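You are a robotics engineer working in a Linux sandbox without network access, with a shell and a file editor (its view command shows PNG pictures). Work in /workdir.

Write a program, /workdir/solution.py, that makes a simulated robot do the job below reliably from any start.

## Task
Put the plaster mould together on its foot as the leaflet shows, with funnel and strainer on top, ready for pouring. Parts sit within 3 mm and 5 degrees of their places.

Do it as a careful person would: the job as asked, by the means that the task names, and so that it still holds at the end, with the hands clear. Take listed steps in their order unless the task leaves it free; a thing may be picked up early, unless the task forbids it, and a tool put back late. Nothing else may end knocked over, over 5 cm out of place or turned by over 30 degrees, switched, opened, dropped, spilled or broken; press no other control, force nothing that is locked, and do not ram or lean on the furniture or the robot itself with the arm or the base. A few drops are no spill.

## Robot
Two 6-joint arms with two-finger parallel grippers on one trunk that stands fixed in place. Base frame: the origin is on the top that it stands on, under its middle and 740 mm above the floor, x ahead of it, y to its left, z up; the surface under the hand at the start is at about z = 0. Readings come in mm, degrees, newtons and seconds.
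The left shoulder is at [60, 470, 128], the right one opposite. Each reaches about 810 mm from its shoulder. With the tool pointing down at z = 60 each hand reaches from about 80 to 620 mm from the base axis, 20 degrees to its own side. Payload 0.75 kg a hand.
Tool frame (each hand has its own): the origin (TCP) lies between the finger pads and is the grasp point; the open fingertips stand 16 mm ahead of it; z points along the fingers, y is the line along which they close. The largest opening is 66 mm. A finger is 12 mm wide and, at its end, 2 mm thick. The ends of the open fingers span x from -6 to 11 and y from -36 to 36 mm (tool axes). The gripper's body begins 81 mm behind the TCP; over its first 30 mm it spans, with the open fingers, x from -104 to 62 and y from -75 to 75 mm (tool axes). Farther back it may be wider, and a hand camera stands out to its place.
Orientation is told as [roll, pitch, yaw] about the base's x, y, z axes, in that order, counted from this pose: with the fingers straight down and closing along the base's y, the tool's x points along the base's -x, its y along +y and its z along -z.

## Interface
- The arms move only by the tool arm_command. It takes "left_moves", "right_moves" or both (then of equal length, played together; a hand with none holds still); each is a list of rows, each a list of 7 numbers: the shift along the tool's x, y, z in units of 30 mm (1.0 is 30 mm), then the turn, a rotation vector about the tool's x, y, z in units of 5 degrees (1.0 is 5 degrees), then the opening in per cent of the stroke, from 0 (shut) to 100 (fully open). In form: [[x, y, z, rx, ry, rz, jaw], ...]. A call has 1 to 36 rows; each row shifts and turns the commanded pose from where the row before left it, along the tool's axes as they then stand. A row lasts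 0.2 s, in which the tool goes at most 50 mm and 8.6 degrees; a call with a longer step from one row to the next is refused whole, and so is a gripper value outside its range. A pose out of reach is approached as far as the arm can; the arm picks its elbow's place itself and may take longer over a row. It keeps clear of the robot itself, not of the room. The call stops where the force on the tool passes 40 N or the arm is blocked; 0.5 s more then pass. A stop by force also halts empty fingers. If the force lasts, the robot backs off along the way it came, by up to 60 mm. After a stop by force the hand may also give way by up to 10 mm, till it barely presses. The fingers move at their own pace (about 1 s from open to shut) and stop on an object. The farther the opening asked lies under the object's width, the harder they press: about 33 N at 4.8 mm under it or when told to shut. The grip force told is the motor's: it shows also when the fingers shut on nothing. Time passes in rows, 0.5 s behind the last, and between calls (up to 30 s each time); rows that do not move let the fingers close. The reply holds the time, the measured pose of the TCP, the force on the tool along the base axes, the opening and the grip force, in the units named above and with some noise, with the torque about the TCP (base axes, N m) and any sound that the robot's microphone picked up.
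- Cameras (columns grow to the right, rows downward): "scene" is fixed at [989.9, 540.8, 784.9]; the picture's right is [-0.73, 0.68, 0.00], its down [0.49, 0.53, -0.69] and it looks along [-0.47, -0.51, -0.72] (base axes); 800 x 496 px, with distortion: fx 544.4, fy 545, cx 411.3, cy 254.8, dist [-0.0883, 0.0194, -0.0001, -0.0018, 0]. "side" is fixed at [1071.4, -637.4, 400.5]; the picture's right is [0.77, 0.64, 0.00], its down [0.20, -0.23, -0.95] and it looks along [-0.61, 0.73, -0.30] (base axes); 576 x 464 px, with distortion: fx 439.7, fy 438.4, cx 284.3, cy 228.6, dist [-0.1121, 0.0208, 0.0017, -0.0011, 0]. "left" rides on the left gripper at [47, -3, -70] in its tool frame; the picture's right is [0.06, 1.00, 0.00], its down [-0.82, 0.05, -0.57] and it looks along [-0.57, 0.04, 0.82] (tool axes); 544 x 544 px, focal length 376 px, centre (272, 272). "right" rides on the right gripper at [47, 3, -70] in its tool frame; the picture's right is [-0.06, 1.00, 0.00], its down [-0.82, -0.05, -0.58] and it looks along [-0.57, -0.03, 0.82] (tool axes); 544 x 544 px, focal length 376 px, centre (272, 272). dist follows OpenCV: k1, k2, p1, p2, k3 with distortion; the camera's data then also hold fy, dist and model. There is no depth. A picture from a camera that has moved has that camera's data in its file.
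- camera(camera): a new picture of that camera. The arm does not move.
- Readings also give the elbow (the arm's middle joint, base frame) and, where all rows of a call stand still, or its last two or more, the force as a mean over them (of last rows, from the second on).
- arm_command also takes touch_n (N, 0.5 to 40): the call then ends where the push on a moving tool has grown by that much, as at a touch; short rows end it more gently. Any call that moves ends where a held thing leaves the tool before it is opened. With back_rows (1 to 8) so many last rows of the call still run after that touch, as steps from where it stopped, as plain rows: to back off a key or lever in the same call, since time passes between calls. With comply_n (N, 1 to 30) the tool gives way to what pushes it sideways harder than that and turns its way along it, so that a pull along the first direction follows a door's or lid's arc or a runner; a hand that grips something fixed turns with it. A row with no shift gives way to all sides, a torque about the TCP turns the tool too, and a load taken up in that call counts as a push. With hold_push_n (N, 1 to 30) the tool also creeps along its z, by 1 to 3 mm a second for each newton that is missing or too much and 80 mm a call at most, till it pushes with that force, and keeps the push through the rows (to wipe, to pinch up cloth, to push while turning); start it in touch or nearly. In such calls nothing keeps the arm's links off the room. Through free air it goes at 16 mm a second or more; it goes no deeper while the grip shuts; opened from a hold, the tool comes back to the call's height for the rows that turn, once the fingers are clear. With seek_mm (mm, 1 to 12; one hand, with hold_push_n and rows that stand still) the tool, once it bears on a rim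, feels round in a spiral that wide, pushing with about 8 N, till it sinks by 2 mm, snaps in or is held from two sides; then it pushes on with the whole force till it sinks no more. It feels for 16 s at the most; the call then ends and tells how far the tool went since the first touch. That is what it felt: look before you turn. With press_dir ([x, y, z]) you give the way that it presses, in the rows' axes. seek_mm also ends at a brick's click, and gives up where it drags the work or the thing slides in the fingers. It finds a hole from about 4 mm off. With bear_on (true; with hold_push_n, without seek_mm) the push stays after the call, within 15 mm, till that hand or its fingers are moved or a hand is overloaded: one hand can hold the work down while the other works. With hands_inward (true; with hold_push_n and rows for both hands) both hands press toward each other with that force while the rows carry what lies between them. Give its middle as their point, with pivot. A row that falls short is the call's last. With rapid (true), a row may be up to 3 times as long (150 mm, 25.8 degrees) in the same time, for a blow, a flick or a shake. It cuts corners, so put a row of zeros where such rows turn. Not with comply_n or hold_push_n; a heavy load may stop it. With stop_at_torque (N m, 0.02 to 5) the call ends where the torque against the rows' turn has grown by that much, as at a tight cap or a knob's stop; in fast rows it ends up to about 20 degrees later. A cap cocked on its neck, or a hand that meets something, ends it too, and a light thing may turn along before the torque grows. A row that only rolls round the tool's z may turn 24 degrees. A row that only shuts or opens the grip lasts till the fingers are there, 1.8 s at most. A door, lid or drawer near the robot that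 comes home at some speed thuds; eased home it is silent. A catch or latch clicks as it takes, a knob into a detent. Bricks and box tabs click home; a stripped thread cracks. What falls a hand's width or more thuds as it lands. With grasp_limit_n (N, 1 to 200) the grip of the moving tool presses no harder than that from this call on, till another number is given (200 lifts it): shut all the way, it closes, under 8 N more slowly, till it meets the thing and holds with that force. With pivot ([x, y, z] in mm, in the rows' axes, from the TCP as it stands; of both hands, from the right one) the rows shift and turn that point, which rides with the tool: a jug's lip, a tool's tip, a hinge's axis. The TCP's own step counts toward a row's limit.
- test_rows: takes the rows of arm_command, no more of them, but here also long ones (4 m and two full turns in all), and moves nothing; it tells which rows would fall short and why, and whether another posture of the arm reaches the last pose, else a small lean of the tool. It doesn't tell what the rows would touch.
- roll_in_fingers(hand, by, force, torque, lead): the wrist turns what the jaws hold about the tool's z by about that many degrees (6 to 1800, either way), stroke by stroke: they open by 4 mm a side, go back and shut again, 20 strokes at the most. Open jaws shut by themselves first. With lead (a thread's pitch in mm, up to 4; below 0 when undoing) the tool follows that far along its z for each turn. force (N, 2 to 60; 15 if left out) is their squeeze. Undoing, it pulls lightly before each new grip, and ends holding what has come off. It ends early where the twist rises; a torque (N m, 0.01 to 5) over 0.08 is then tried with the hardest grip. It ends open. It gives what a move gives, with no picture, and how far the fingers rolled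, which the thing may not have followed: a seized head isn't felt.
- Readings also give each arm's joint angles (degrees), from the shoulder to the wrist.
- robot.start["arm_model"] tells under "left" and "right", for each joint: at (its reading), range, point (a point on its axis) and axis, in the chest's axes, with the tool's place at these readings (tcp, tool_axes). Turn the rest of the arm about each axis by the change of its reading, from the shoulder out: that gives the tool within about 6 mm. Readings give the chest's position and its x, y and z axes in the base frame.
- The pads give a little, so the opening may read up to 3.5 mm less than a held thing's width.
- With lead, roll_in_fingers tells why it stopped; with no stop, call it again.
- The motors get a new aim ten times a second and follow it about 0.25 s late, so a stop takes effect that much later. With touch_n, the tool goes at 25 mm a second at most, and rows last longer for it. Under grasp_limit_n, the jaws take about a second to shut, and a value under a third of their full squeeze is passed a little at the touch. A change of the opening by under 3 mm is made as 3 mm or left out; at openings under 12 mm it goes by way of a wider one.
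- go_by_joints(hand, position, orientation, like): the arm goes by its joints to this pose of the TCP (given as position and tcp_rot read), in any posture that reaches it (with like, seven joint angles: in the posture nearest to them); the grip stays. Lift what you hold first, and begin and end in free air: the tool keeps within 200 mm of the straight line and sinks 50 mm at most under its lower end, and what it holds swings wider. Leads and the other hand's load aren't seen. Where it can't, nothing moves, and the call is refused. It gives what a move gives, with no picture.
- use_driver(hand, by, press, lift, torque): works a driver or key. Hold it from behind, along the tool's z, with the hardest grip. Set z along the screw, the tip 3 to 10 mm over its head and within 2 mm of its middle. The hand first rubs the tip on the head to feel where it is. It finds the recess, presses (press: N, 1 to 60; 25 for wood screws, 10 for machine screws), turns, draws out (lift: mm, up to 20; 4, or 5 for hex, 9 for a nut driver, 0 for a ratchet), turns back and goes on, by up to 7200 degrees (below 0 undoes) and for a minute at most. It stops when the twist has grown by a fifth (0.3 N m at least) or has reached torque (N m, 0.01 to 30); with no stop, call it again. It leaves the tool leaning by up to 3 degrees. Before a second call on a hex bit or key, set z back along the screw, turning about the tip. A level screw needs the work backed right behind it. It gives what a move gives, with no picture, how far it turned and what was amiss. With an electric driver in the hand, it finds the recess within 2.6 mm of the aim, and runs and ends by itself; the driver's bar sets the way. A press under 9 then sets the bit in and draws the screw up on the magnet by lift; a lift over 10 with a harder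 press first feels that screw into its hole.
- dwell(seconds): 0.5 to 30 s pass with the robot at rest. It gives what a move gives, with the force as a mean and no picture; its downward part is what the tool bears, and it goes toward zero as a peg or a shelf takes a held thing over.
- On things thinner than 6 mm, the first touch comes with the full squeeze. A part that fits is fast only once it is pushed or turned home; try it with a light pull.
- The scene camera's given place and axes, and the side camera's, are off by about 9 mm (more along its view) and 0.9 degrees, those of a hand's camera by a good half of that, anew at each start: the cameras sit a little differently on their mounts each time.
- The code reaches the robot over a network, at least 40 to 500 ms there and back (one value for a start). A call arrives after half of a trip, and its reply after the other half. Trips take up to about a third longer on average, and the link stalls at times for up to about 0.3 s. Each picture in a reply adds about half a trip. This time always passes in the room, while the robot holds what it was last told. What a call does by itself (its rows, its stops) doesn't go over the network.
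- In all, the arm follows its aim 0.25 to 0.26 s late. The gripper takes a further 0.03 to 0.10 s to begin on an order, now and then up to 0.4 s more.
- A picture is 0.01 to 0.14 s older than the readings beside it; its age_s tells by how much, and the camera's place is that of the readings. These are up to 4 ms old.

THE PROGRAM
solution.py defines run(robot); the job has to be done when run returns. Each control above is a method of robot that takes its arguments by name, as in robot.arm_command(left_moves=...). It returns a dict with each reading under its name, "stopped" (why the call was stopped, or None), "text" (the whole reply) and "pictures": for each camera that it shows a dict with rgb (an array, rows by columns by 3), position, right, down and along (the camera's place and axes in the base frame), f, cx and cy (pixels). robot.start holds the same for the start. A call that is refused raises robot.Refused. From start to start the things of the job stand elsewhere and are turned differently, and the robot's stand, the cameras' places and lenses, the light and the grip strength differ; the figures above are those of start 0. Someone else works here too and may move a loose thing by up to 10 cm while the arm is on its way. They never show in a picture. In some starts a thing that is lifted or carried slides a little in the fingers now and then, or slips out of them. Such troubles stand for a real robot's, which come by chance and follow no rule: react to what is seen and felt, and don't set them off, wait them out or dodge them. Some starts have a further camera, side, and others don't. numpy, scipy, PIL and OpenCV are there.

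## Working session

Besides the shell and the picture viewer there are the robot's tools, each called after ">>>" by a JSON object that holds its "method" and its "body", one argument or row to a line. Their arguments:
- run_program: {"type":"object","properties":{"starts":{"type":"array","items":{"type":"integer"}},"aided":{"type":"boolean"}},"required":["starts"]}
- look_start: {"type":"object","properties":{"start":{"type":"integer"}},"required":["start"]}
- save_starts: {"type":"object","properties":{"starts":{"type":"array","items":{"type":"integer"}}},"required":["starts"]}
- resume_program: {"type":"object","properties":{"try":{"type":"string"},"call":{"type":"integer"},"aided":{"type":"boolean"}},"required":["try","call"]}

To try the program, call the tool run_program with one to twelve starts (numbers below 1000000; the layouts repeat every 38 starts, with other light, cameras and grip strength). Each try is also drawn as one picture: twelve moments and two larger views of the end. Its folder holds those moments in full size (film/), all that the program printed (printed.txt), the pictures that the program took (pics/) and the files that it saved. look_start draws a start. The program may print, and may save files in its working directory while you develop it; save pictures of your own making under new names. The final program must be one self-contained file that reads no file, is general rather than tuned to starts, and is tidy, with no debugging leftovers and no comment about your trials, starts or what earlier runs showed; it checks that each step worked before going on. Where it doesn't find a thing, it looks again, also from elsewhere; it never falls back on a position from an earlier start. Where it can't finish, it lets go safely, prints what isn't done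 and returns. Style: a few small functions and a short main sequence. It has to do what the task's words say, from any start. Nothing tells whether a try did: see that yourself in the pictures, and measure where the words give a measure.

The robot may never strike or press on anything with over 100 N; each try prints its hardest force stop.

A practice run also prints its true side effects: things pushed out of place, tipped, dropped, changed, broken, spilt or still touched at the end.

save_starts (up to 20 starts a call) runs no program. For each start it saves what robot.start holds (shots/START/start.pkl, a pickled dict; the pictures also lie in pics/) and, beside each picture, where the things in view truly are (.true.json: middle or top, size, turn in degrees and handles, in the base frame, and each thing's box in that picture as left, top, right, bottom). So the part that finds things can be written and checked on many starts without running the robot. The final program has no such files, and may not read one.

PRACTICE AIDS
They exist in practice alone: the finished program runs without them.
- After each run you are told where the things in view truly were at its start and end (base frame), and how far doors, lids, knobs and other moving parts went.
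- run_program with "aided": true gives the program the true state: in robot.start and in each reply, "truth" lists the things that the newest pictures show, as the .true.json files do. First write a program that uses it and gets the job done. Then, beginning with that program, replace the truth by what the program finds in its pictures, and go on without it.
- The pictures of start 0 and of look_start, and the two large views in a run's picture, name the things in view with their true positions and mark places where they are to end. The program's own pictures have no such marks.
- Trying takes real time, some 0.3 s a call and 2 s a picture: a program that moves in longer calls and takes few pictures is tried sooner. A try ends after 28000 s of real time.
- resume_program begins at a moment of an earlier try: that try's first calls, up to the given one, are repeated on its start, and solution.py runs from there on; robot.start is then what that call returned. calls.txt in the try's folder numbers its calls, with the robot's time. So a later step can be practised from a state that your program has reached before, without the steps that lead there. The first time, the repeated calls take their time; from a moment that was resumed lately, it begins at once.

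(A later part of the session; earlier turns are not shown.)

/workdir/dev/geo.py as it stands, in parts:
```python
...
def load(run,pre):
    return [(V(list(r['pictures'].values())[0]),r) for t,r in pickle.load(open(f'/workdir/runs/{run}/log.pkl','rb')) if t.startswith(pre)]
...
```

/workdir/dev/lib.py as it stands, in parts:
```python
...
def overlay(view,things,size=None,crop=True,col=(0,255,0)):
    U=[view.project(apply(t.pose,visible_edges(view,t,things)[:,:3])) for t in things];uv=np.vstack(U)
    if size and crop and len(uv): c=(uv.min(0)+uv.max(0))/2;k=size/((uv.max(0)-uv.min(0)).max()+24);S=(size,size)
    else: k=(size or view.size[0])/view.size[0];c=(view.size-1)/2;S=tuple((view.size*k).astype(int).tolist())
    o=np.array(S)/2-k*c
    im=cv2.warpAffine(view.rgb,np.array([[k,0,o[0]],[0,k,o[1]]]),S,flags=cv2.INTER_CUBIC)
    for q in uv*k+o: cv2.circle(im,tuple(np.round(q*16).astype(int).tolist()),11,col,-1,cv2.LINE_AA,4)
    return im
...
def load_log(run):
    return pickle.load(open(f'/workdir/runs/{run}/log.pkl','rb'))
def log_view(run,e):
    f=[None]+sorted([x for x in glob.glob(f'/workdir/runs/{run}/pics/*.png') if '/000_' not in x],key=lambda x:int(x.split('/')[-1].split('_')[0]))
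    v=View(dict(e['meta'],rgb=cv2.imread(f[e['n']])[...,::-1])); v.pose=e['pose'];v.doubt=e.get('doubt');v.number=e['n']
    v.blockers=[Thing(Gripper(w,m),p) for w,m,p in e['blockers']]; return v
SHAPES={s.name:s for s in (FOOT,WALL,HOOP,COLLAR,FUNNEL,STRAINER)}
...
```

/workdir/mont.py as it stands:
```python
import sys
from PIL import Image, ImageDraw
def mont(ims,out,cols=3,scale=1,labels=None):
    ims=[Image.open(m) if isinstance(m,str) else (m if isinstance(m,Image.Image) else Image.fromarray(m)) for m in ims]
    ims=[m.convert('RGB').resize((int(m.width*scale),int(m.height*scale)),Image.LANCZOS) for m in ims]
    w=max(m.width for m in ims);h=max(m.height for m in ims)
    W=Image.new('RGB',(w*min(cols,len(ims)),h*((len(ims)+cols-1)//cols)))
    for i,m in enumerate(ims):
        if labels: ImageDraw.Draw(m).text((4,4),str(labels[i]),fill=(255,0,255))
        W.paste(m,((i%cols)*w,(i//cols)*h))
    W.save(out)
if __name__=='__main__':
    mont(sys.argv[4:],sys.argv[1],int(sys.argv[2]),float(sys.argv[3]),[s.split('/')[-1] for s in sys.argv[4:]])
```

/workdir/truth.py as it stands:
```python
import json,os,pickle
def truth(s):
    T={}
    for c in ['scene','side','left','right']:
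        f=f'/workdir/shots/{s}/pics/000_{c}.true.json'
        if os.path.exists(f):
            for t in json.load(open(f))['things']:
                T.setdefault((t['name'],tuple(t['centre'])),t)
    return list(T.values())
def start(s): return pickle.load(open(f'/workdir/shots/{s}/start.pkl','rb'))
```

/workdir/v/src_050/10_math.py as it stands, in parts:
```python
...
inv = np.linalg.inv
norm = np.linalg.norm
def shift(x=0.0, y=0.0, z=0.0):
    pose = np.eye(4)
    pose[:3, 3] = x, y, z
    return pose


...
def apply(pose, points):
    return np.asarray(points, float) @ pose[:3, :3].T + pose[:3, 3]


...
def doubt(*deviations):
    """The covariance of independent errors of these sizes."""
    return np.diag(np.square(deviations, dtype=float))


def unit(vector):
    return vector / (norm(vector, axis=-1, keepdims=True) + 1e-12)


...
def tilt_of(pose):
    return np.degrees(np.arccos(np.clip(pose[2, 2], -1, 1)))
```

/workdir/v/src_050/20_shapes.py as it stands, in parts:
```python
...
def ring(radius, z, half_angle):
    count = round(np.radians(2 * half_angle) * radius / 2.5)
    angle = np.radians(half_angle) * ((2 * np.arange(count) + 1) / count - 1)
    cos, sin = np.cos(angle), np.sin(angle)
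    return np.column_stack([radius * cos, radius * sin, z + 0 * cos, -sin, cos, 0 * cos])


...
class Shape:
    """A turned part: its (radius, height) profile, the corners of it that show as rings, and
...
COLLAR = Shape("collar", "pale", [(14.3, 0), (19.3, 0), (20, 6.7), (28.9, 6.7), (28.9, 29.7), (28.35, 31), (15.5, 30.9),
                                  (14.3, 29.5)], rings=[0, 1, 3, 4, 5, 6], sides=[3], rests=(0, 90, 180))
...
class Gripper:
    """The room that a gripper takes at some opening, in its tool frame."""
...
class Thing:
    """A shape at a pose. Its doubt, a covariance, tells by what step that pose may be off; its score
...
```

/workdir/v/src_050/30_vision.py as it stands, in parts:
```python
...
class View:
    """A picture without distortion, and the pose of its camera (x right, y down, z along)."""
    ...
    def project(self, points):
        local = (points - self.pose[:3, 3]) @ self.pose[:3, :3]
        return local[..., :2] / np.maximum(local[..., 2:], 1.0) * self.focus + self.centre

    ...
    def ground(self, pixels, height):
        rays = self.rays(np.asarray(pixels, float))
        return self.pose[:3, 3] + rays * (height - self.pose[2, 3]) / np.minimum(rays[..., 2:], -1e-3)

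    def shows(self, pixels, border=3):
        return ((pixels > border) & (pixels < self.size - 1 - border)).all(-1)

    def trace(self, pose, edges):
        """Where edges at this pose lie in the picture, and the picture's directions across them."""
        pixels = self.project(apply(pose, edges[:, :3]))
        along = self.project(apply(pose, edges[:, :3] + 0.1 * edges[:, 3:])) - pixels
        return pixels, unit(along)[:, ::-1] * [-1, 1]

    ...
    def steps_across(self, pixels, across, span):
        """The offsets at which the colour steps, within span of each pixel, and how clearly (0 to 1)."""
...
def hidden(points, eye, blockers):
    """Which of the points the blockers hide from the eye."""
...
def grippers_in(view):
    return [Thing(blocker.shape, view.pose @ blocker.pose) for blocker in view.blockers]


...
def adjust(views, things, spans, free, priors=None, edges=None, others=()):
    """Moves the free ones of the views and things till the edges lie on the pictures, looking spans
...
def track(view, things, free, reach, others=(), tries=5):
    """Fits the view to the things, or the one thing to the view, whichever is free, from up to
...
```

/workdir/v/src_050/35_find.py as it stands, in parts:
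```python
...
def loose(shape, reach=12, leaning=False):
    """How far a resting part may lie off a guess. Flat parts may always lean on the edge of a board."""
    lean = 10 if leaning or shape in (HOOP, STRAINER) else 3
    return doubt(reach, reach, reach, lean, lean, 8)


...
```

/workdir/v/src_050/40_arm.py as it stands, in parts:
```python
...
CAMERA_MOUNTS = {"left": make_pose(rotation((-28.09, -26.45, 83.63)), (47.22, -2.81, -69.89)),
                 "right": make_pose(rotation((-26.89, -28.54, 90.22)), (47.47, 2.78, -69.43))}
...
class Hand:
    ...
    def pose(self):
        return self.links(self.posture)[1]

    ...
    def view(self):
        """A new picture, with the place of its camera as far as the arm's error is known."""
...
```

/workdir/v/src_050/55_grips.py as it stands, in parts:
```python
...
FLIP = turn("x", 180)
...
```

```bash
cd /workdir; cat src/90_main.py; cat mk.sh b.sh; cat dev/drop.py dev/drop2.py; cat dev/t77.py dev/t78.py
```

```text
# ---------------------------------------------------------------- the job

# A step's part sits at a height and turn on the foot, sinks by depth into its seat, and comes in by one of the entries.
Step = namedtuple("Step", "shape azimuth height depth entries")
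SIDEWAYS = [[(48, 34 * side, 28), (14, 3 * side, 20), (0.8, 0, 18)] for side in (-1, 0, 1)]
STEPS = [Step(WALL, 120, 20, 6, SIDEWAYS),
         Step(WALL, 240, 20, 6, SIDEWAYS),
         Step(WALL, 0, 20, 6, SIDEWAYS),
         Step(HOOP, 90, 86, 16, [[(0, 0, 52), (0, 0, 32)]]),
         Step(COLLAR, 0, 103.4, 3.5, [[(0, 0, 34), (0, 0, 14)]]),
         Step(FUNNEL, 0, 113.6, 12, [[(0, 0, 46), (0, 0, 28)]]),
         Step(STRAINER, 90, 167, 7, [[(0, 0, 38), (0, 0, 19)]])]
MOST_TROUBLES = 30
TROUBLES = Trouble, ValueError, IndexError    # the last two: a fit or plan had nothing to work on


def steps_left(bench):
    return [step for step in STEPS if all(thing.step is not step for thing in bench.built)]


def places(bench, step):
    """The poses that the leaflet allows the part of a step."""
    return [bench.foot.pose @ shift(z=step.height) @ turn("z", step.azimuth + spin)
            for spin in range(0, 360, step.shape.spin or 15)]


def place_of(bench, thing):
    return min(places(bench, thing.step), key=lambda place: norm(place - thing.pose)) if thing.step else thing.pose


def paths_to(bench, step):
    """The ways into the seat of a step. A wall follows the walls already there, with a little room."""
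    turns = [miss(thing, place_of(bench, thing))[5] for thing in bench.built if thing.shape is step.shape]
    room = 0.4 if step.shape is WALL and len(turns) < 2 else 0
    give = turn("z", np.clip(sum(turns) / max(len(turns), 1), -2, 2)) @ shift(room)
    return [[place @ give @ shift(*offset) for offset in [*entry, (0, 0, 0)]]
            for place in places(bench, step) for entry in step.entries]


def first_route(bench, step, paths):
    """The part to use for a step, and its route."""
    held = [hand.load for hand in bench.hands if hand.load]
    if not held:
        survey(bench, step)
    spare = held or spares(bench, step)
    for thing in sorted(spare, key=lambda thing: norm(thing.pivot - apply(paths[0][-1], step.shape.middle))):
        route = plan(bench, thing, paths)
        if route.hand:
            return thing, route
    for thing in spare:
        bench.forget(thing)
    raise Trouble(f"no grip takes the {step.shape.name} to its place")


def put_aside(bench, thing):
    """Stands a part on the table, from a hand or from the mould."""
    paths = paths_to(bench, next(step for step in steps_left(bench) if step.shape is thing.shape))
    while (route := plan(bench, thing, paths, ("table", "aside"))).hand:
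        if route.hand.load is thing:
            return set_down(bench, route.hand, route.path)
        take(bench, route.hand, thing, route.grip)
    raise Trouble(f"the {thing.shape.name} cannot be put aside")


def install(bench, step):
    """Takes a part, changes grips as often as its route asks, and puts it into its seat."""
    paths = paths_to(bench, step)
    for thing in sorted(bench.loose, key=lambda thing: -thing.pivot[2]):
        if thing.shape is not step.shape and on_mould(bench, thing):
            put_aside(bench, thing)
    thing, route = first_route(bench, step, paths)
    for _ in range(10):
        hand, handing_over = route.hand, False
        if not hand:
            break
        if route.kind == "drag":
            drag(bench, thing, route)
            thing, route = first_route(bench, step, paths)
            continue
        if hand.load is not thing:
            take(bench, hand, thing, route.grip)
        elif route.kind == "table":
            set_down(bench, hand, route.path)
        elif route.kind == "air":
            travel(bench, hand, route.path[-1] @ hand.grasp)
            check_hold(hand)
            handing_over = True
        else:
            return fit_in(bench, hand, route.path, step)
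        route = plan(bench, thing, paths, handing_over=handing_over)
    raise Trouble(f"no grip takes the {step.shape.name} to its place")


def astray(bench, thing):
    """Whether a built part is seen to be out of its place. One that lies on top is held to a closer measure."""
    off = miss(thing, place_of(bench, thing))
    on_top = thing is bench.built[-1] and thing.shape not in (WALL, HOOP)
    play = min(1.9 + 0.3 * bench.setbacks, 2.8) if on_top else 3
    return thing.seen > 60 and (thing.score < 0.42 or norm(off[:2]) > play or abs(off[2]) > 2.2 or norm(off[3:]) > 4)


def misplaced(bench):
    """The built parts that are out of their places, by the last view from each hand."""
    wrong = bench.built[1:]
    for _ in range(2):
        measure(bench, wrong)
        wrong = [thing for thing in bench.built[1:] if astray(bench, thing)]
    return wrong


def loosen(bench, wrong):
    """Counts the wrong parts as loose again, with all that is stacked on them. Walls stay as they
    are once the hoop holds them."""
    hooped = any(thing.shape is HOOP for thing in bench.built)
    lowest = min([thing.step.height for thing in wrong if thing.shape not in (WALL, HOOP)], default=np.inf)
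    free = [thing for thing in bench.built[1:]
            if thing.step.height > lowest or thing in wrong and not (hooped and thing.shape is WALL)]
    for thing in free:
        bench.built.remove(thing)
        thing.step = None
        if not any(sight(bench, hand.last_view, thing, 20, 10) for hand in bench.hands):
            bench.forget(thing)
    return free


def inspect(bench):
    """Checks the mould, looking again from elsewhere in case of doubt. Gives the parts that are out
    of their places and cannot be got at."""
    wrong = []
    if not all(take_bearings(bench, hand, hand.view(), 8) for hand in bench.hands) or misplaced(bench):
        for hand in bench.hands:
            hand.opening = FULL_OPENING
            travel(bench, hand, *viewpoints(bench, hand, bench.built[-1], [hand.other.pose]))
            locate(bench, hand, 25)
        wrong = misplaced(bench)
    bench.checked = True
    if loosen(bench, wrong):
        raise Trouble("not in place: " + ", ".join(thing.shape.name for thing in wrong))
    return wrong


def attempt(bench, action, *arguments):
    """Does something that the job can go on without."""
    try:
        action(bench, *arguments)
    except (*TROUBLES, bench.robot.Refused) as trouble:
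        print("Trouble:", trouble)


def empty_hands(bench):
    for hand in bench.hands:
        if hand.load:
            put_aside(bench, hand.load)


def recover(bench, trouble):
    bench.setbacks += 1
    bench.searched |= isinstance(trouble, NotFound)
    for hand in bench.hands:
        attempt(bench, back_off, hand)
    if isinstance(trouble, MouldAstray):
        find_mould(bench)
    if bench.setbacks % 4 == 0:
        empty_hands(bench)


def assemble(bench):
    """Does the steps that are left. Gives the parts that are out of place and cannot be got at."""
    if not bench.built:
        find_foot(bench)
    while True:
        if bench.checked:
            install(bench, steps_left(bench)[0])
        wrong, bench.setbacks, bench.searched = inspect(bench), 0, False
        if not steps_left(bench):
            return wrong


def persevere(bench):
    """Goes on with the assembly after each trouble, while there is hope. Gives what is not done."""
    last = None
    for _ in range(MOST_TROUBLES):
        try:
            if last:
                recover(bench, last)
            return [thing.shape.name for thing in assemble(bench)]
        except (*TROUBLES, bench.robot.Refused) as trouble:
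            print("Trouble:", trouble)
            last = trouble
            if bench.searched and isinstance(trouble, NotFound):
                break
    return [step.shape.name for step in steps_left(bench)] or ["the last check"]


def withdraw(bench):
    """Puts down what is still held and takes both hands clear."""
    for hand in bench.hands:
        if hand.load:
            attempt(bench, back_off, hand)
    attempt(bench, empty_hands)
    for hand in 2 * bench.hands:
        attempt(bench, travel, hand, home(hand))


def run(robot):
    bench = Bench(robot)
    undone = persevere(bench)
    withdraw(bench)
    print("Not done: " + ", ".join(undone) if undone else "The mould is ready for pouring.")
#!/bin/bash
cd /workdir; cat src/[1-9]*.py dev/dbg.py "$@" > solution.py; python -c "import ast;ast.parse(open('solution.py').read())"
#!/bin/bash
cat "$@" > /workdir/solution.py


# ================= fault injection
INJ=dict(at=None,todo=None)
def _arm(r,b,h,thing,grip):
    if INJ['todo'] is None:
        INJ['rng']=np.random.default_rng(int(abs(sum(b.robot.start['left_position'])*100+b.robot.start['pictures']['left']['rgb'].sum())))
        INJ['todo']=['wall']+[str(x) for x in INJ['rng'].choice(INJ_SHAPES,INJ_COUNT-1,replace=False)]; _say('INJECT plan',INJ['todo'])
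    INJ['at']=None
    if thing.shape.name in INJ['todo'] and INJ['rng'].random()<{'wall':0.45,'funnel':0.7}.get(thing.shape.name,1): INJ['at']=_now()+INJ['rng'].uniform(*INJ_TIME)
_hook('take',_arm)
_send=Hand.send
def _faulty(self,aims):
    if self.load and INJ['at'] is not None and not self.other.load and self.opening==0:
        k=max(1,int((INJ['at']-_now())/0.2))
        if k<len(aims) and k<34:
            INJ['at']=None; INJ['todo'].remove(self.load.shape.name); aims=aims[:k+2]
            steps=inv(np.array([self.aim,*aims[:-1]]))@aims
            rows=[[*(s[:3,3]/30).tolist(),*(rotation_vector(s)/5).tolist(),0.0 if i<k-1 else min(100.0,100*(self.width+14)/66)] for i,s in enumerate(steps)]
            self.reading=self.robot.arm_command(**{self.side+'_moves':rows}); self.aim=self.read_pose
            self.load.pose=self.pose@inv(self.grasp); _say('INJECT drop',self.load.shape.name,_p(self.load.pose))
            raise Trouble('injected: the held thing left the tool')
    return _send(self,aims)
Hand.send=_faulty
INJ_SHAPES,INJ_COUNT,INJ_TIME=['hoop','collar','funnel','strainer'],2,(4,18)


# ================= fault injection: topple a wall near the foot, walls only
del STEPS[3:]
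INJ=dict(k=None,done=False)
def _topple(b,h,path,step):
    if INJ['k'] is None:
        INJ['rng']=np.random.default_rng(int(abs(sum(b.robot.start['left_position'])*100+b.robot.start['pictures']['left']['rgb'].sum())))
        INJ['k']=int(INJ['rng'].integers(3))
    if INJ['done'] or len(b.built)-1<INJ['k']: return
    g=INJ['rng']; INJ['done']=True; thing=h.load; obstacles=b.obstacles(h)
    for _ in range(3000):
        place=apply(shift(*b.foot.pivot[:2])@turn('z',g.uniform(0,360)),(g.uniform(*INJ_RADIUS),0,0))
        pose=shift(place[0],place[1],g.uniform(*INJ_HEIGHT))@turn('z',g.uniform(0,360))@WALL.grounded(turn('y',INJ_TILT(g))@turn('z',g.normal(0,15)))
        q=h.joints(pose@h.grasp)
        if joint_margin(q)<3 or clearance(h,q[None],50,obstacles)[0]<8 or place[0]>585: continue
        try: travel(b,h,pose@h.grasp); break
        except Trouble: pass
    h.opening=60; h.send(np.array([h.aim]*8)); h.opening=0
    _say('INJECT drop wall',_p(pose),thing.pivot-b.foot.pivot)
    raise Trouble('injected: the held thing left the tool')
_hook('fit_in',None,_topple)
INJ_RADIUS,INJ_HEIGHT=(75,135),(12,45)
INJ_TILT=lambda g: -g.uniform(25,40) if g.random()<0.8 else g.uniform(25,40)
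from lib import *
import json
OVER=shift(z=37.7)@FLIP
def both(view,thing,others,reach=6):
    out=[]
    for p in (thing.pose,thing.pose@OVER):
        t=Thing(COLLAR,p,loose(COLLAR,reach)); s=track(view,[t],t,reach,others); out.append((s,t.seen,t))
    return out
if __name__=='__main__':
  res=[]
  for f in sorted(glob.glob('../runs/0[2-4]*/log.pkl')):
    run=f.split('/')[2]; L=load_log(run)
    for k,e in enumerate(L[:-1]):
        tr=[t for t in e['truth'] if t['name']=='pouring collar']; c=[t for t in L[k+1]['things'] if t[0]=='collar']
        if not tr or not c: continue
        flipped=tr[0]['tilt']>150
        if not flipped and (run[:3] not in('049','043') or tr[0]['tilt']>20): continue
        if any(t[0]=='funnel' and t[2] for t in e['things']) or any(t[3] or t[4] for t in e['things'] if t[0]!='collar'): continue
        th=Thing(COLLAR,c[0][1]); 
        if (th.pose[2,2]<0)!=flipped or norm(th.pivot-tr[0]['centre'])>20: continue
        try: v=log_view(run,e)
        except Exception: continue
        d=norm(th.pivot-v.pivot)
        if d>330 or not v.shows(v.project(th.pivot),30): continue
        others=[Thing(SHAPES[t[0]],t[1]) for t in e['things'] if t[0]!='collar']
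        (a,na,_),(b,nb,_)=both(v,th,others)
        kind='built' if c[0][2] else 'held' if c[0][3] or c[0][4] else 'loose'
        res.append((flipped,kind,d,a,na,b,nb,run,e['n']))
  pickle.dump(res,open('/tmp/flip.pkl','wb'))
  for fl in (False,True):
    for kind in ('loose','held','built'):
        R=np.array([r[2:7] for r in res if r[0]==fl and r[1]==kind and r[3]>0.3])
        if len(R): print('flipped',fl,kind,len(R),'true',np.percentile(R[:,1],[0,10,50]),'other-true',np.percentile(R[:,3]-R[:,1],[0,50,90,100]),'count ratio',np.percentile(R[:,3]*R[:,4]/(R[:,1]*R[:,2]),[0,50,90,100]))
from t77 import *
P='../runs/050_start515/pics/'
class R: pass
r=R(); r.start=start(515%38)
for n,w,guess in (('189_left',66,None),('193_left',66,0),('197_left',66,0),('199_left',66,0),('212_left',66,None),('217_left',66,0),('219_left',66,0),('222_left',66,0),('225_left',57,0),('256_left',66,1),('257_right',66,1),('253_right',66,1),('231_right',66,2)):
    m=json.load(open(P+n+'.json')); v=View(dict(m,rgb=cv2.imread(P+n+'.png')[...,::-1])); v.blockers=[Thing(Gripper(w,1.5),inv(CAMERA_MOUNTS[n.split('_')[1]]))]
    px={'189_left':(186,116),'193_left':(259,177),'197_left':(262,196),'199_left':(255,232),'212_left':(214,264),'217_left':(256,176),'219_left':(258,190),'222_left':(256,240),'225_left':(256,240),'256_left':(260,186),'257_right':(305,245),'253_right':(310,250),'231_right':(268,200)}[n]
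    best=(0,None)
    for z in {None:(5,20),0:(5,20,40),1:(115,125),2:(135,150)}[guess]:
        t=Thing(COLLAR,shift(*v.ground(px,z+8))@shift(z=-19),loose(COLLAR,20)); s=track(v,[t],t,20)
        if s>best[0]: best=(s,t)
    (a,na,ta),(b,nb,tb)=both(v,best[1],[])
    print(n,'upright %.2f (%d) flipped %.2f (%d) ratio %.2f'%(a,na,b,nb,b*nb/a/na),ta.pivot.round(),tb.pivot.round())
```

```bash
cd /workdir; ls runs/050_start515; cat runs/050_start515/printed.txt; cat dev/lib.py; cat dev/ends.py; P=runs/050_start515/pics; python mont.py v/m1.png 4 0.7 $P/189_left.png $P/193_left.png $P/197_left.png $P/199_left.png $P/217_left.png $P/222_left.png $P/225_left.png $P/231_right.png $P/253_right.png $P/256_left.png $P/257_right.png $P/212_left.png
```

```text
calls.txt
film
film.png
pics
printed.txt
solution.py
Trouble: stopped in row 35 (left hand): the held thing left the tool
Trouble: stopped in row 15 (left hand): the held thing left the tool
Trouble: the collar is not seen in the hand
Trouble: the funnel cannot be brought over its seat
Trouble: the funnel cannot be brought over its seat
Trouble: no grip takes the funnel to its place
Trouble: no grip takes the funnel to its place
Trouble: not in place: funnel
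Trouble: the funnel does not go into its seat
Trouble: the funnel does not go into its seat
Trouble: the funnel does not go into its seat
Trouble: the funnel does not go into its seat
Trouble: the funnel does not go into its seat
Trouble: the funnel does not go into its seat
Trouble: the funnel does not go into its seat
Trouble: the funnel does not go into its seat
Trouble: the funnel does not go into its seat
Trouble: the funnel does not go into its seat
Trouble: the funnel does not go into its seat
Trouble: the funnel is not seen in the hand
Trouble: the funnel cannot be brought over its seat
Trouble: the funnel cannot be brought over its seat
Trouble: no grip takes the funnel to its place
Trouble: the funnel is not where it was
Trouble: no funnel is to be found
Trouble: the funnel cannot be brought over its seat
Trouble: no grip takes the funnel to its place
Trouble: the funnel does not go into its seat
Trouble: the funnel does not go into its seat
Trouble: the funnel does not go into its seat
Not done: funnel, strainer
import sys,glob,pickle,time
sys.path.insert(0,'/workdir')
from truth import truth,start
from mont import mont
for f in sorted(glob.glob('/workdir/src/[1-9]*.py')): exec(compile(open(f).read(),f,'exec'))
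SH={'mould foot':(FOOT,(0,0,15),0),'mould wall':(WALL,(12.6,25.2,45),60),'mould hoop':(HOOP,(0,0,9),0),'pouring collar':(COLLAR,(0,0,15.25),0),'slip funnel':(FUNNEL,(0,0,32),0),'slip strainer':(STRAINER,(26,0,10.5),0)}
def tthing(t):
    sh,c,y=SH[t['name']]
    R=turn('z',t['yaw'])@turn('x',180 if t['tilt']>170 else 0)
    return Thing(sh,shift(*t['centre'])@R@shift(*-np.array(c))@turn('z',y))
def tthings(tr,flat=True): return [tthing(t) for t in tr if t['name'] in SH and (not flat or t['tilt'] in(0,180))]
def overlay(view,things,size=None,crop=True,col=(0,255,0)):
    U=[view.project(apply(t.pose,visible_edges(view,t,things)[:,:3])) for t in things];uv=np.vstack(U)
    if size and crop and len(uv): c=(uv.min(0)+uv.max(0))/2;k=size/((uv.max(0)-uv.min(0)).max()+24);S=(size,size)
    else: k=(size or view.size[0])/view.size[0];c=(view.size-1)/2;S=tuple((view.size*k).astype(int).tolist())
    o=np.array(S)/2-k*c
    im=cv2.warpAffine(view.rgb,np.array([[k,0,o[0]],[0,k,o[1]]]),S,flags=cv2.INTER_CUBIC)
    for q in uv*k+o: cv2.circle(im,tuple(np.round(q*16).astype(int).tolist()),11,col,-1,cv2.LINE_AA,4)
    return im
def readpose(r,side): return shift(*r[side+'_position'])@make_pose(Rotation.from_euler('xyz',r[side+'_tcp_rot'],degrees=True).as_matrix()@np.diag([-1.,1,-1]),(0,0,0))
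np.set_printoptions(suppress=True,linewidth=200,precision=2)
def load_log(run):
    return pickle.load(open(f'/workdir/runs/{run}/log.pkl','rb'))
def log_view(run,e):
    f=[None]+sorted([x for x in glob.glob(f'/workdir/runs/{run}/pics/*.png') if '/000_' not in x],key=lambda x:int(x.split('/')[-1].split('_')[0]))
    v=View(dict(e['meta'],rgb=cv2.imread(f[e['n']])[...,::-1])); v.pose=e['pose'];v.doubt=e.get('doubt');v.number=e['n']
    v.blockers=[Thing(Gripper(w,m),p) for w,m,p in e['blockers']]; return v
SHAPES={s.name:s for s in (FOOT,WALL,HOOP,COLLAR,FUNNEL,STRAINER)}
def survey_views():
    for s,rgb,pose,focus,centre,bl in pickle.load(open('/workdir/dev/survey_views.pkl','rb')):
        v=View(dict(rgb=rgb,f=focus[0],cx=centre[0]+.5,cy=centre[1]+.5,right=pose[:3,0],down=pose[:3,1],along=pose[:3,2],position=pose[:3,3]));v.blockers=[Thing(Gripper(w,m),p) for w,m,p in bl];yield s,v
def bench_at(run,n):
    """A Bench as it stood at view n of a run."""
    L=[e for e in load_log(run) if e['n']<=n]; e=L[-1]; M=[m for m in pickle.load(open(f'/workdir/runs/{run}/moves.pkl','rb')) if m['call']<=e['call']]
    class Rb: pass
    rb=Rb(); rb.start=start(int(run.split('start')[1])%38); b=Bench(rb)
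    b.things=[Thing(SHAPES[t[0]],t[1]) for t in e['things']]
    b.built=sorted([t for t,x in zip(b.things,e['things']) if x[2]],key=lambda t:round(t.pose[2,3]/5)); b.middle=b.foot.pose[1,3]
    for t in b.built[1:]: t.step=min([s for s in STEPS if s.shape is t.shape],key=lambda s:min(norm(p-t.pose) for p in places(b,s)))
    b.spots={(x,y,0) for x in range(340,661,20) for y in range(-560,561,20) if abs(y-b.middle)<130}
    for h in b.hands:
        x=[x for x in L if x['side']==h.side][-1]; m=[m for m in M if m['side']==h.side][-1]; h.error,h.mount=x['error'],x['mount']; p=m['read']
        h.reading=dict(h.reading);h.reading[h.side+'_position']=p[:3,3];h.reading[h.side+'_tcp_rot']=Rotation.from_matrix(p[:3,:3]*[-1,1,-1]).as_euler('xyz',degrees=True)
        for t,y in zip(b.things,e['things']):
            if y[3 if h.side==e['side'] else 4]:
                h.load=t; h.grasp=inv(t.pose)@h.pose; h.grip=min(GRIPS[t.shape],key=lambda g:norm((g.held-h.grasp)*[30,30,30,1])); h.reading[h.side+'_width']=h.grip.width
    return b
def say(r): return 'none' if not r.hand else '%s %s %.2f az %.0f lean %.0f goal %s'%(r.kind,r.hand.side,r.cost,bearing(r.grip.pose[:3,3]),180-tilt_of(r.grip.pose),r.path[-1][:3,3].round())
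import sys,numpy as np
# row: start, foot x y yaw, 3x wall x y yaw, hoop x y yaw, collar x y, funnel x y, strainer x y yaw
for l in sys.stdin:
    v=list(map(float,l.split())); s=int(v[0]); f=np.array(v[1:3]); fy=v[3]-90; v=v[4:]
    R=lambda a:np.array([[np.cos(np.radians(a)),-np.sin(np.radians(a))],[np.sin(np.radians(a)),np.cos(np.radians(a))]])
    w=lambda a,p:abs((a+p/2)%p-p/2); D=[];A=[]
    for k in range(3):
        x,y,a=v[3*k:3*k+3]; n=min((-60,60,180),key=lambda n:w(a-n,360))+fy
        D.append(np.linalg.norm([x,y]-f-R(n)@(12.6,25.2))); A.append(w(a-n,360))
    D+=[np.linalg.norm(v[9:11]-f),np.linalg.norm(v[12:14]-f),np.linalg.norm(v[14:16]-f),np.linalg.norm(v[16:18]-f-R(fy)@(0,26))]
    A+=[w(v[11]-90-fy,180),w(v[18]-90-fy,360)]
    print(s,'worst %.1f mm, %.0f deg'%(max(D),max(A)))
```

View /workdir/v/m1.png

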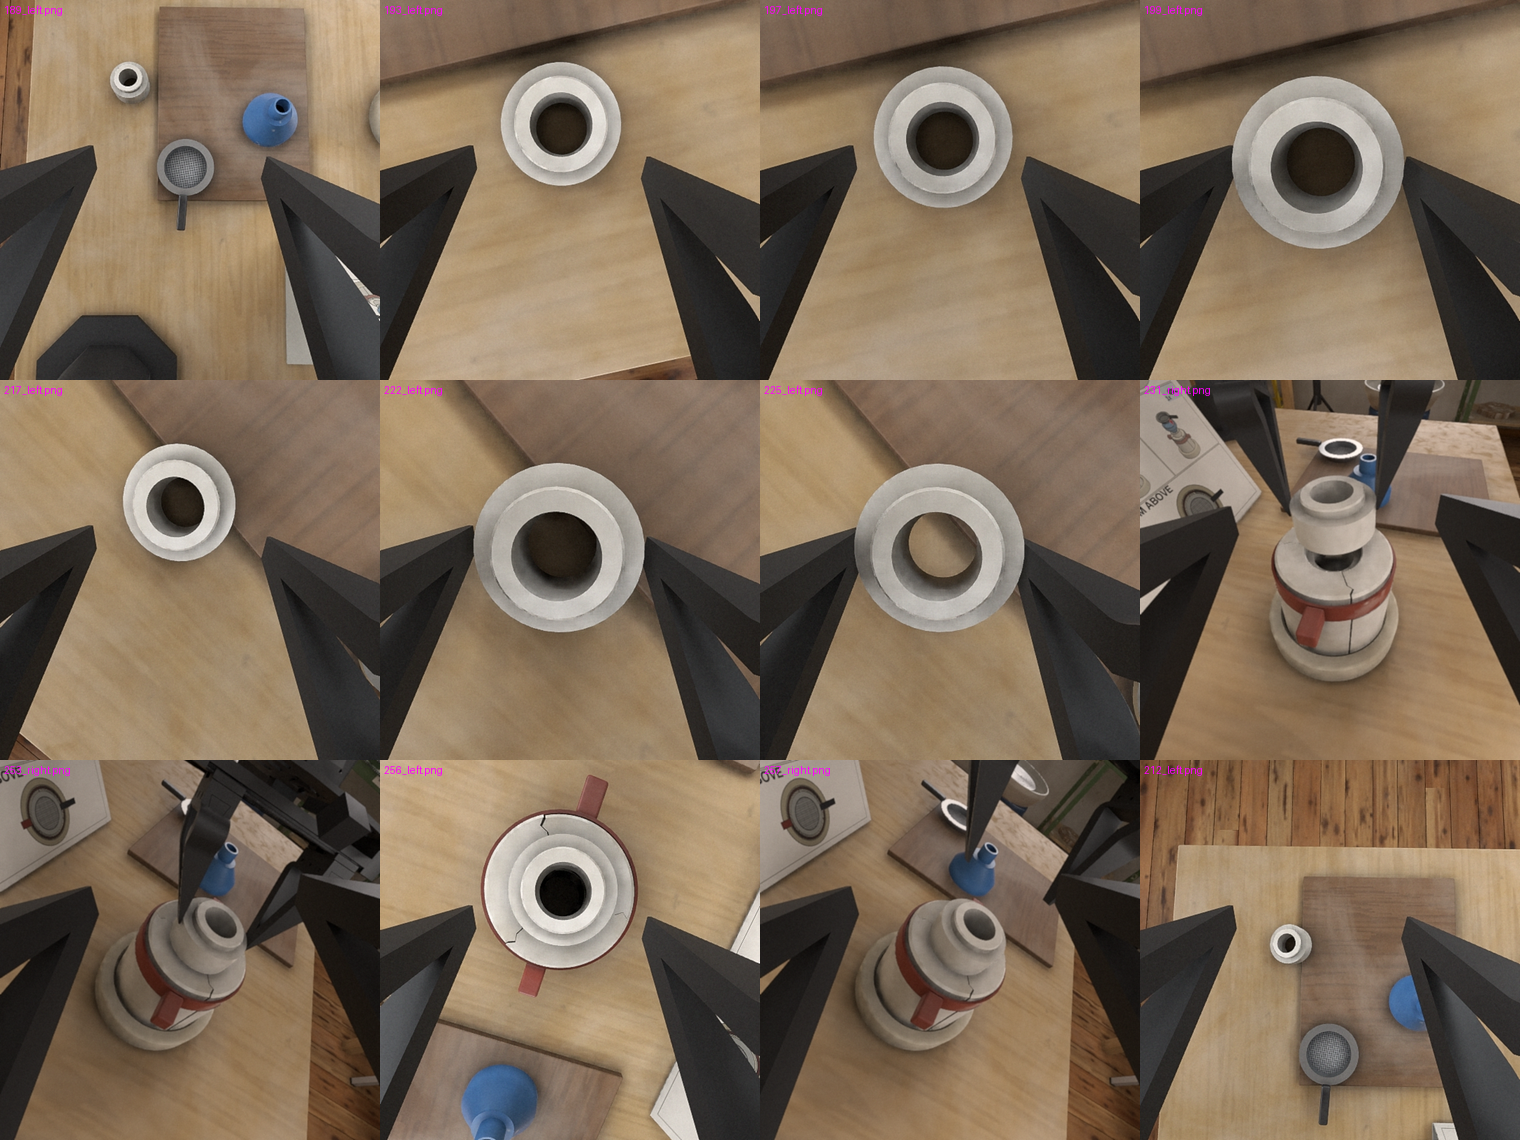

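```bash
cd /workdir/dev; cat > t79.py <<'EOF'
from lib import *
import json
OVER=shift(z=37.7)@FLIP
RING=ring(19.3,0,180)
def spigot(view,thing,others=()):
    toward=apply(inv(thing.pose),view.pivot)[2]<19
    t=Thing(COLLAR,thing.pose if toward else thing.pose@OVER,doubt(2,2,2,2,2,2))
    out=[]
    for fit in (0,1):
        if fit: adjust([view],[t],(6,4,3,2),[t],others=others)
        pts=apply(t.pose,RING[:,:3]); keep=~hidden(pts,view.pivot,grippers_in(view))
        px,ac=view.trace(t.pose,RING[keep])
        scale=view.focus[0]/norm(t.pivot-view.pivot)
        for span in (2,max(2,round(1.5*scale))):
            where,clear=view.steps_across(px,ac,span)
            out.append(np.minimum(clear.max(1),1).mean())
    steep=abs(unit(apply(inv(thing.pose),view.pivot)-(0,0,19))[2])
    return np.array(out+[steep,norm(t.pivot-view.pivot)])
if __name__=='__main__':
  P='../runs/050_start515/pics/'
  for n,w,guess in (('189_left',66,None),('193_left',66,0),('197_left',66,0),('199_left',66,0),('212_left',66,None),('217_left',66,0),('219_left',66,0),('222_left',66,0),('225_left',57,0),('256_left',66,1),('257_right',66,1),('253_right',66,1),('231_right',66,2)):
    m=json.load(open(P+n+'.json')); v=View(dict(m,rgb=cv2.imread(P+n+'.png')[...,::-1])); v.blockers=[Thing(Gripper(w,1.5),inv(CAMERA_MOUNTS[n.split('_')[1]]))]
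    px={'189_left':(186,116),'193_left':(259,177),'197_left':(262,196),'199_left':(255,232),'212_left':(214,264),'217_left':(256,176),'219_left':(258,190),'222_left':(256,240),'225_left':(256,240),'256_left':(260,186),'257_right':(305,245),'253_right':(310,250),'231_right':(268,200)}[n]
    best=(0,None)
    for z in {None:(5,20),0:(5,20,40),1:(105,115,125),2:(135,150)}[guess]:
        t=Thing(COLLAR,shift(*v.ground(px,z+8))@shift(z=-19),loose(COLLAR,20)); s=track(v,[t],t,20)
        if s>best[0]: best=(s,t)
    print(n,'%.2f'%best[0],spigot(v,best[1]))
  res=[]
  for f in sorted(glob.glob('../runs/0[2-4]*/log.pkl')):
    run=f.split('/')[2]
    if run[:3] not in('049','043','048','047','046','045','044','040'): continue
    L=load_log(run)
    for k,e in enumerate(L[:-1]):
        tr=[t for t in e['truth'] if t['name']=='pouring collar']; c=[t for t in L[k+1]['things'] if t[0]=='collar']
        if not tr or not c: continue
        flipped=tr[0]['tilt']>150
        if not flipped and tr[0]['tilt']>20: continue
        if any(t[0]=='funnel' and t[2] for t in e['things']) or any(t[3] or t[4] for t in e['things'] if t[0]!='collar'): continue
        th=Thing(COLLAR,c[0][1]); 
        if norm(th.pivot-tr[0]['centre'])>20: continue
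        try: v=log_view(run,e)
        except Exception: continue
        d=norm(th.pivot-v.pivot)
        if d>480 or not v.shows(v.project(th.pivot),30): continue
        others=[Thing(SHAPES[t[0]],t[1]) for t in e['things'] if t[0]!='collar']
        th.doubt=loose(COLLAR,4)
        if track(v,[th],th,4,others)<0.45: continue
        kind='built' if c[0][2] else 'held' if c[0][3] or c[0][4] else 'loose'
        res.append((flipped,kind,spigot(v,th,others),run,e['n']))
  pickle.dump(res,open('/tmp/flip2.pkl','wb'))
  for fl in (False,True):
    for kind in ('loose','held','built'):
      for name,sel in (('near steep',lambda r:r[5]<200 and r[4]>0.8),('near oblique',lambda r:r[5]<330 and r[4]<=0.8),('far',lambda r:r[5]>=330 or r[5]>=200 and r[4]>0.8)):
        R=np.array([r[2] for r in res if r[0]==fl and r[1]==kind and sel(r[2])])
        if len(R): print(fl,kind,name,len(R),*[np.percentile(R[:,j],[50,90,100]) for j in range(4)])
EOF
time python t79.py
```

```text
189_left 0.73 [  0.81   0.81   0.83   0.83   0.88 454.89]
193_left 0.71 [  0.37   0.54   0.19   0.67   1.   138.95]
197_left 0.69 [  0.34   0.63   0.19   0.71   1.   120.32]
199_left 0.66 [ 0.27  0.71  0.15  0.78  0.99 97.55]
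212_left 0.61 [  0.76   0.76   0.96   0.96   0.98 390.77]
217_left 0.52 [  0.5    0.6    0.5    0.58   1.   146.59]
219_left 0.46 [  0.53   0.67   0.5    0.62   1.   120.19]
222_left 0.49 [  0.45   0.69   0.56   0.79   0.99 122.95]
225_left 0.52 [  0.43   0.67   0.57   0.78   1.   123.56]
256_left 0.69 [  0.15   0.72   0.14   0.69   1.   151.21]
257_right 0.50 [  0.52   0.52   0.52   0.52   0.66 276.57]
253_right 0.50 [  0.57   0.57   0.56   0.56   0.63 275.21]
231_right 0.48 [  0.52   0.77   0.54   0.83   0.6  186.45]Traceback (most recent call last):
  File "/workdir/dev/t79.py", line 50, in <module>
    res.append((flipped,kind,spigot(v,th,others),run,e['n']))
                             ~~~~~~^^^^^^^^^^^^^
  File "/workdir/dev/t79.py", line 15, in spigot
    where,clear=view.steps_across(px,ac,span)
                ~~~~~~~~~~~~~~~~~^^^^^^^^^^^^
  File "/workdir/src/30_vision.py", line 57, in steps_across
    colours = sum(self.sample(pixels, across, offsets, sideways) for sideways in (-1.3, 0, 1.3)) / 3
              ~~~^^^^^^^^^^^^^^^^^^^^^^^^^^^^^^^^^^^^^^^^^^^^^^^^^^^^^^^^^^^^^^^^^^^^^^^^^^^^^^^
  File "/workdir/src/30_vision.py", line 57, in <genexpr>
    colours = sum(self.sample(pixels, across, offsets, sideways) for sideways in (-1.3, 0, 1.3)) / 3
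                  ~~~~~~~~~~~^^^^^^^^^^^^^^^^^^^^^^^^^^^^^^^^^^^
  File "/workdir/src/30_vision.py", line 52, in sample
    return cv2.remap(self.smooth, spots[..., 0], spots[..., 1], cv2.INTER_CUBIC, borderMode=cv2.BORDER_REPLICATE)
           ~~~~~~~~~^^^^^^^^^^^^^^^^^^^^^^^^^^^^^^^^^^^^^^^^^^^^^^^^^^^^^^^^^^^^^^^^^^^^^^^^^^^^^^^^^^^^^^^^^^^^^
cv2.error: OpenCV(4.12.0) /io/opencv/modules/imgproc/src/imgwarp.cpp:1703: error: (-215:Assertion failed) !_map1.empty() in function 'remap'


real	0m45.247s
user	0m42.738s
sys	0m2.272s
```

```bash
cd /workdir/dev; cat > t80.py <<'EOF'
from lib import *
import json
OVER=shift(z=37.7)@FLIP
P='../runs/050_start515/pics/'
ims=[]
for n,w,guess in (('193_left',66,0),('199_left',66,0),('222_left',66,0),('256_left',66,1),('257_right',66,1),('231_right',66,2)):
    m=json.load(open(P+n+'.json')); v=View(dict(m,rgb=cv2.imread(P+n+'.png')[...,::-1])); v.blockers=[Thing(Gripper(w,1.5),inv(CAMERA_MOUNTS[n.split('_')[1]]))]
    px={'189_left':(186,116),'193_left':(259,177),'197_left':(262,196),'199_left':(255,232),'212_left':(214,264),'217_left':(256,176),'219_left':(258,190),'222_left':(256,240),'225_left':(256,240),'256_left':(260,186),'257_right':(305,245),'253_right':(310,250),'231_right':(268,200)}[n]
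    best=(0,None)
    for z in {None:(5,20),0:(5,20,40),1:(105,115,125),2:(135,150)}[guess]:
        t=Thing(COLLAR,shift(*v.ground(px,z+8))@shift(z=-19)@OVER,loose(COLLAR,20)); s=track(v,[t],t,20)
        if s>best[0]: best=(s,t)
    print(n,best[0],best[1].pivot,tilt_of(best[1].pose))
    ims.append(overlay(v,[best[1]],500))
cv2.imwrite('../v/o1.png',np.vstack([np.hstack(ims[:3]),np.hstack(ims[3:])])[...,::-1])
EOF
python t80.py; python -c "
import sys;sys.path.insert(0,'/workdir')
from truth import truth
print([t for t in truth(0) if 'collar' in t['name']])" 2>&1 | cut -c1-600
```

```text
193_left 0.7101449639972828 [528.33 449.53   8.34] 177.6897858881468
199_left 0.683995613722015 [526.58 449.49   8.79] 177.57647703363668
222_left 0.40889788851386255 [542.41 427.52  19.85] 176.7467627513787
256_left 0.7043933052724647 [470.07 -14.5  125.19] 177.75059242608327
257_right 0.5813209064514424 [476.62 -18.89 146.59] 177.49420056702635
231_right 0.6442176013787752 [483.37 -15.41 168.46] 174.63355675535786
[{'name': 'pouring collar', 'centre': [510.0, 400.0, 25.0], 'size': [58.0, 58.0, 30.0], 'yaw': 90.0, 'tilt': 0, 'foot_top_z': [10.0, 41.0], 'box': [553, 373, 595, 415]}]
```

View /workdir/v/o1.png

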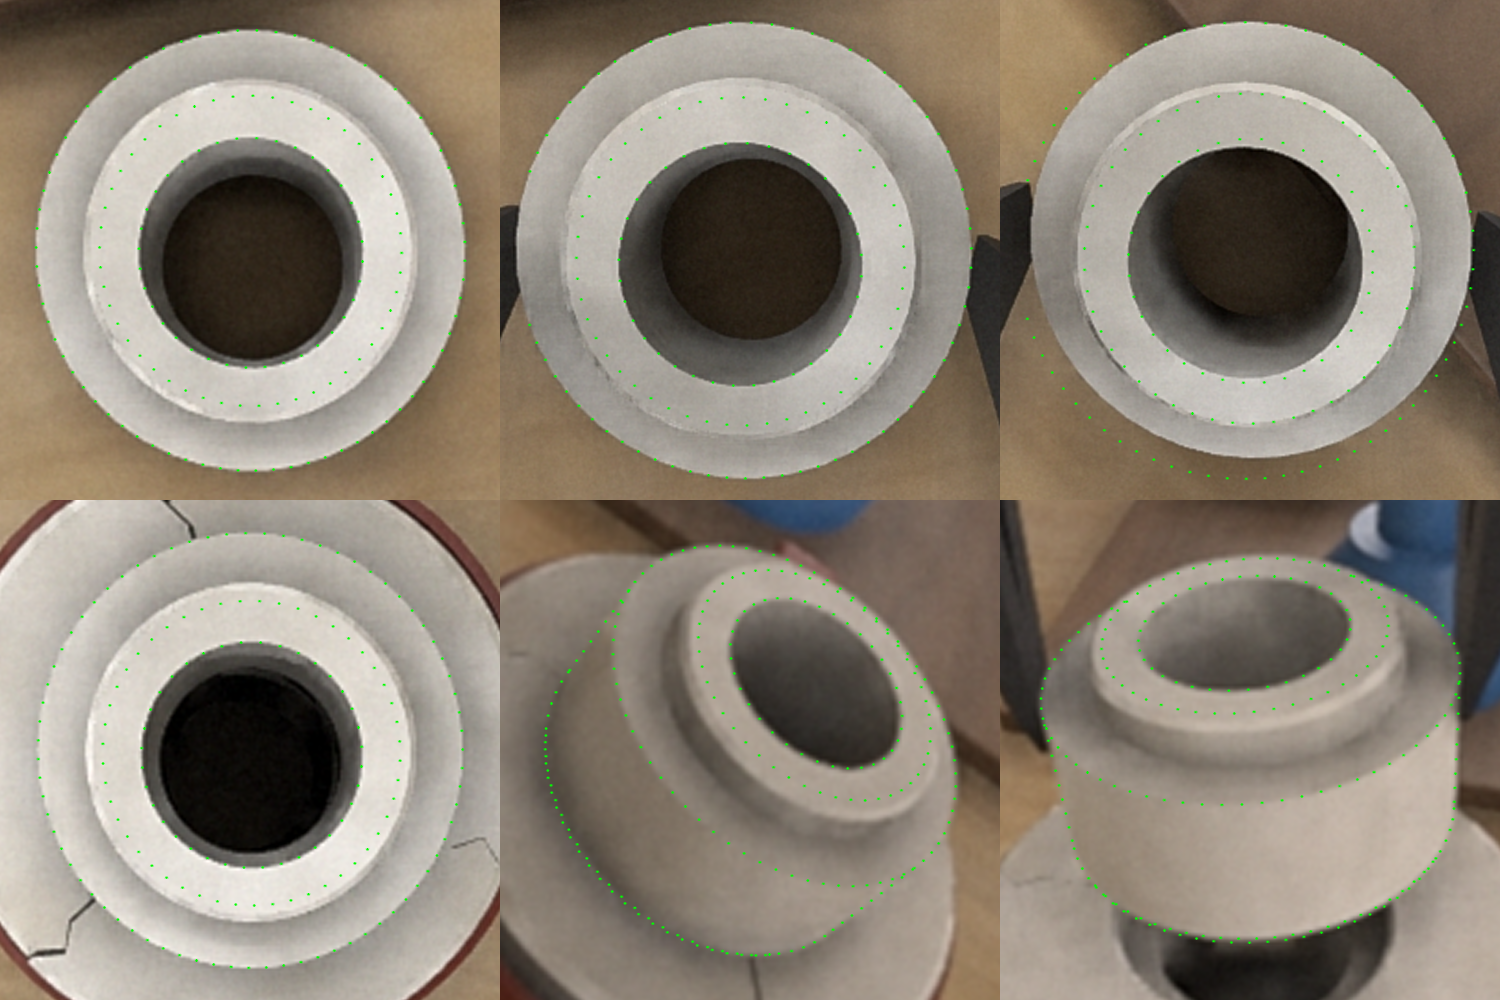

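```bash
cd /workdir/dev; cat > t81.py <<'EOF'
from lib import *
import json
OVER=shift(z=37.7)@FLIP
P='../runs/050_start515/pics/'
def collar(r,h,rings=(0,1,3,4,5,6)):
    return Shape("collar", "pale", [(14.3, 0), (r, 0), (r, h), (28.9, h), (28.9, 29.7), (28.35, 31), (15.5, 30.9),(14.3, 29.5)], rings=list(rings), sides=[3], rests=(0, 90, 180))
V=[]
for n,w,guess in (('193_left',66,0),('197_left',66,0),('199_left',66,0),('217_left',66,0),('222_left',66,0),('225_left',57,0),('256_left',66,1),('257_right',66,1),('253_right',66,1),('231_right',66,2),('189_left',66,None),('212_left',66,None)):
    m=json.load(open(P+n+'.json')); v=View(dict(m,rgb=cv2.imread(P+n+'.png')[...,::-1])); v.blockers=[Thing(Gripper(w,1.5),inv(CAMERA_MOUNTS[n.split('_')[1]]))]
    px={'189_left':(186,116),'193_left':(259,177),'197_left':(262,196),'199_left':(255,232),'212_left':(214,264),'217_left':(256,176),'219_left':(258,190),'222_left':(256,240),'225_left':(256,240),'256_left':(260,186),'257_right':(305,245),'253_right':(310,250),'231_right':(268,200)}[n]
    best=(0,None); S=collar(20.7,6.7,(0,1,3,4,5,6,7))
    for z in {None:(5,20),0:(5,20,40),1:(105,115,125),2:(135,150)}[guess]:
        t=Thing(S,shift(*v.ground(px,z+8))@shift(z=-19)@OVER,loose(COLLAR,20,True)); s=track(v,[t],t,20)
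        if s>best[0]: best=(s,t)
    V.append((n,v,best[1].pose))
pickle.dump([(n,p) for n,v,p in V],open('/tmp/flipposes.pkl','wb'))
for rings in ((0,1,3,4,5,6),(0,1,3,4,5,6,7)):
 for h in (6.2,6.7,7.2):
  for r in (20.3,20.6,20.9,21.2):
    S=collar(r,h,rings); sc=[]
    for n,v,p in V:
        t=Thing(S,p,loose(COLLAR,3,True)); adjust([v],[t],(4,3,2,2),[t]); sc.append(t.score)
    print(len(rings),h,r,np.array(sc),np.mean(sc).round(3))
EOF
python t81.py
```

```text
6 6.2 20.3 [0.76 0.74 0.64 0.76 0.67 0.65 0.76 0.67 0.69 0.74 0.78 0.79] 0.72
6 6.2 20.6 [0.89 0.89 0.84 0.82 0.91 0.89 0.88 0.69 0.72 0.78 0.82 0.83] 0.83
6 6.2 20.9 [0.77 0.76 0.69 0.81 0.73 0.72 0.82 0.68 0.72 0.77 0.86 0.85] 0.765
6 6.2 21.2 [0.83 0.81 0.75 0.83 0.75 0.75 0.82 0.65 0.7  0.72 0.88 0.85] 0.778
6 6.7 20.3 [0.8  0.8  0.75 0.79 0.77 0.75 0.8  0.67 0.69 0.76 0.78 0.8 ] 0.762
6 6.7 20.6 [0.89 0.89 0.88 0.84 0.94 0.93 0.88 0.7  0.72 0.79 0.82 0.83] 0.842
6 6.7 20.9 [0.75 0.72 0.69 0.83 0.73 0.74 0.77 0.68 0.72 0.79 0.86 0.85] 0.761
6 6.7 21.2 [0.9  0.9  0.86 0.86 0.79 0.81 0.87 0.65 0.7  0.75 0.88 0.85] 0.818
6 7.2 20.3 [0.83 0.84 0.84 0.79 0.84 0.83 0.82 0.62 0.65 0.69 0.78 0.8 ] 0.777
6 7.2 20.6 [0.86 0.85 0.79 0.84 0.83 0.84 0.86 0.64 0.68 0.72 0.81 0.83] 0.796
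6 7.2 20.9 [0.77 0.72 0.72 0.83 0.72 0.74 0.78 0.63 0.69 0.73 0.85 0.84] 0.751
6 7.2 21.2 [0.93 0.94 0.88 0.85 0.81 0.82 0.9  0.61 0.68 0.71 0.86 0.83] 0.818
7 6.2 20.3 [0.79 0.76 0.65 0.77 0.62 0.63 0.79 0.67 0.69 0.74 0.78 0.8 ] 0.723
7 6.2 20.6 [0.89 0.88 0.82 0.81 0.82 0.83 0.88 0.69 0.72 0.78 0.83 0.84] 0.816
7 6.2 20.9 [0.8  0.77 0.68 0.8  0.67 0.67 0.83 0.68 0.72 0.77 0.86 0.86] 0.757
7 6.2 21.2 [0.86 0.82 0.74 0.84 0.68 0.71 0.83 0.65 0.7  0.72 0.88 0.86] 0.775
7 6.7 20.3 [0.83 0.82 0.77 0.8  0.72 0.75 0.82 0.67 0.69 0.76 0.79 0.8 ] 0.769
7 6.7 20.6 [0.91 0.89 0.87 0.84 0.86 0.89 0.89 0.7  0.72 0.79 0.83 0.84] 0.836
7 6.7 20.9 [0.78 0.75 0.72 0.83 0.69 0.72 0.81 0.68 0.72 0.79 0.86 0.86] 0.768
7 6.7 21.2 [0.92 0.9  0.86 0.87 0.74 0.8  0.87 0.65 0.7  0.75 0.88 0.85] 0.817
7 7.2 20.3 [0.86 0.86 0.85 0.8  0.78 0.83 0.84 0.62 0.65 0.69 0.79 0.81] 0.781
7 7.2 20.6 [0.88 0.86 0.81 0.85 0.78 0.83 0.87 0.64 0.68 0.72 0.82 0.84] 0.799
7 7.2 20.9 [0.79 0.77 0.77 0.84 0.68 0.75 0.78 0.63 0.69 0.73 0.85 0.85] 0.76
7 7.2 21.2 [0.94 0.94 0.89 0.86 0.74 0.81 0.9  0.61 0.68 0.71 0.87 0.84] 0.816
```

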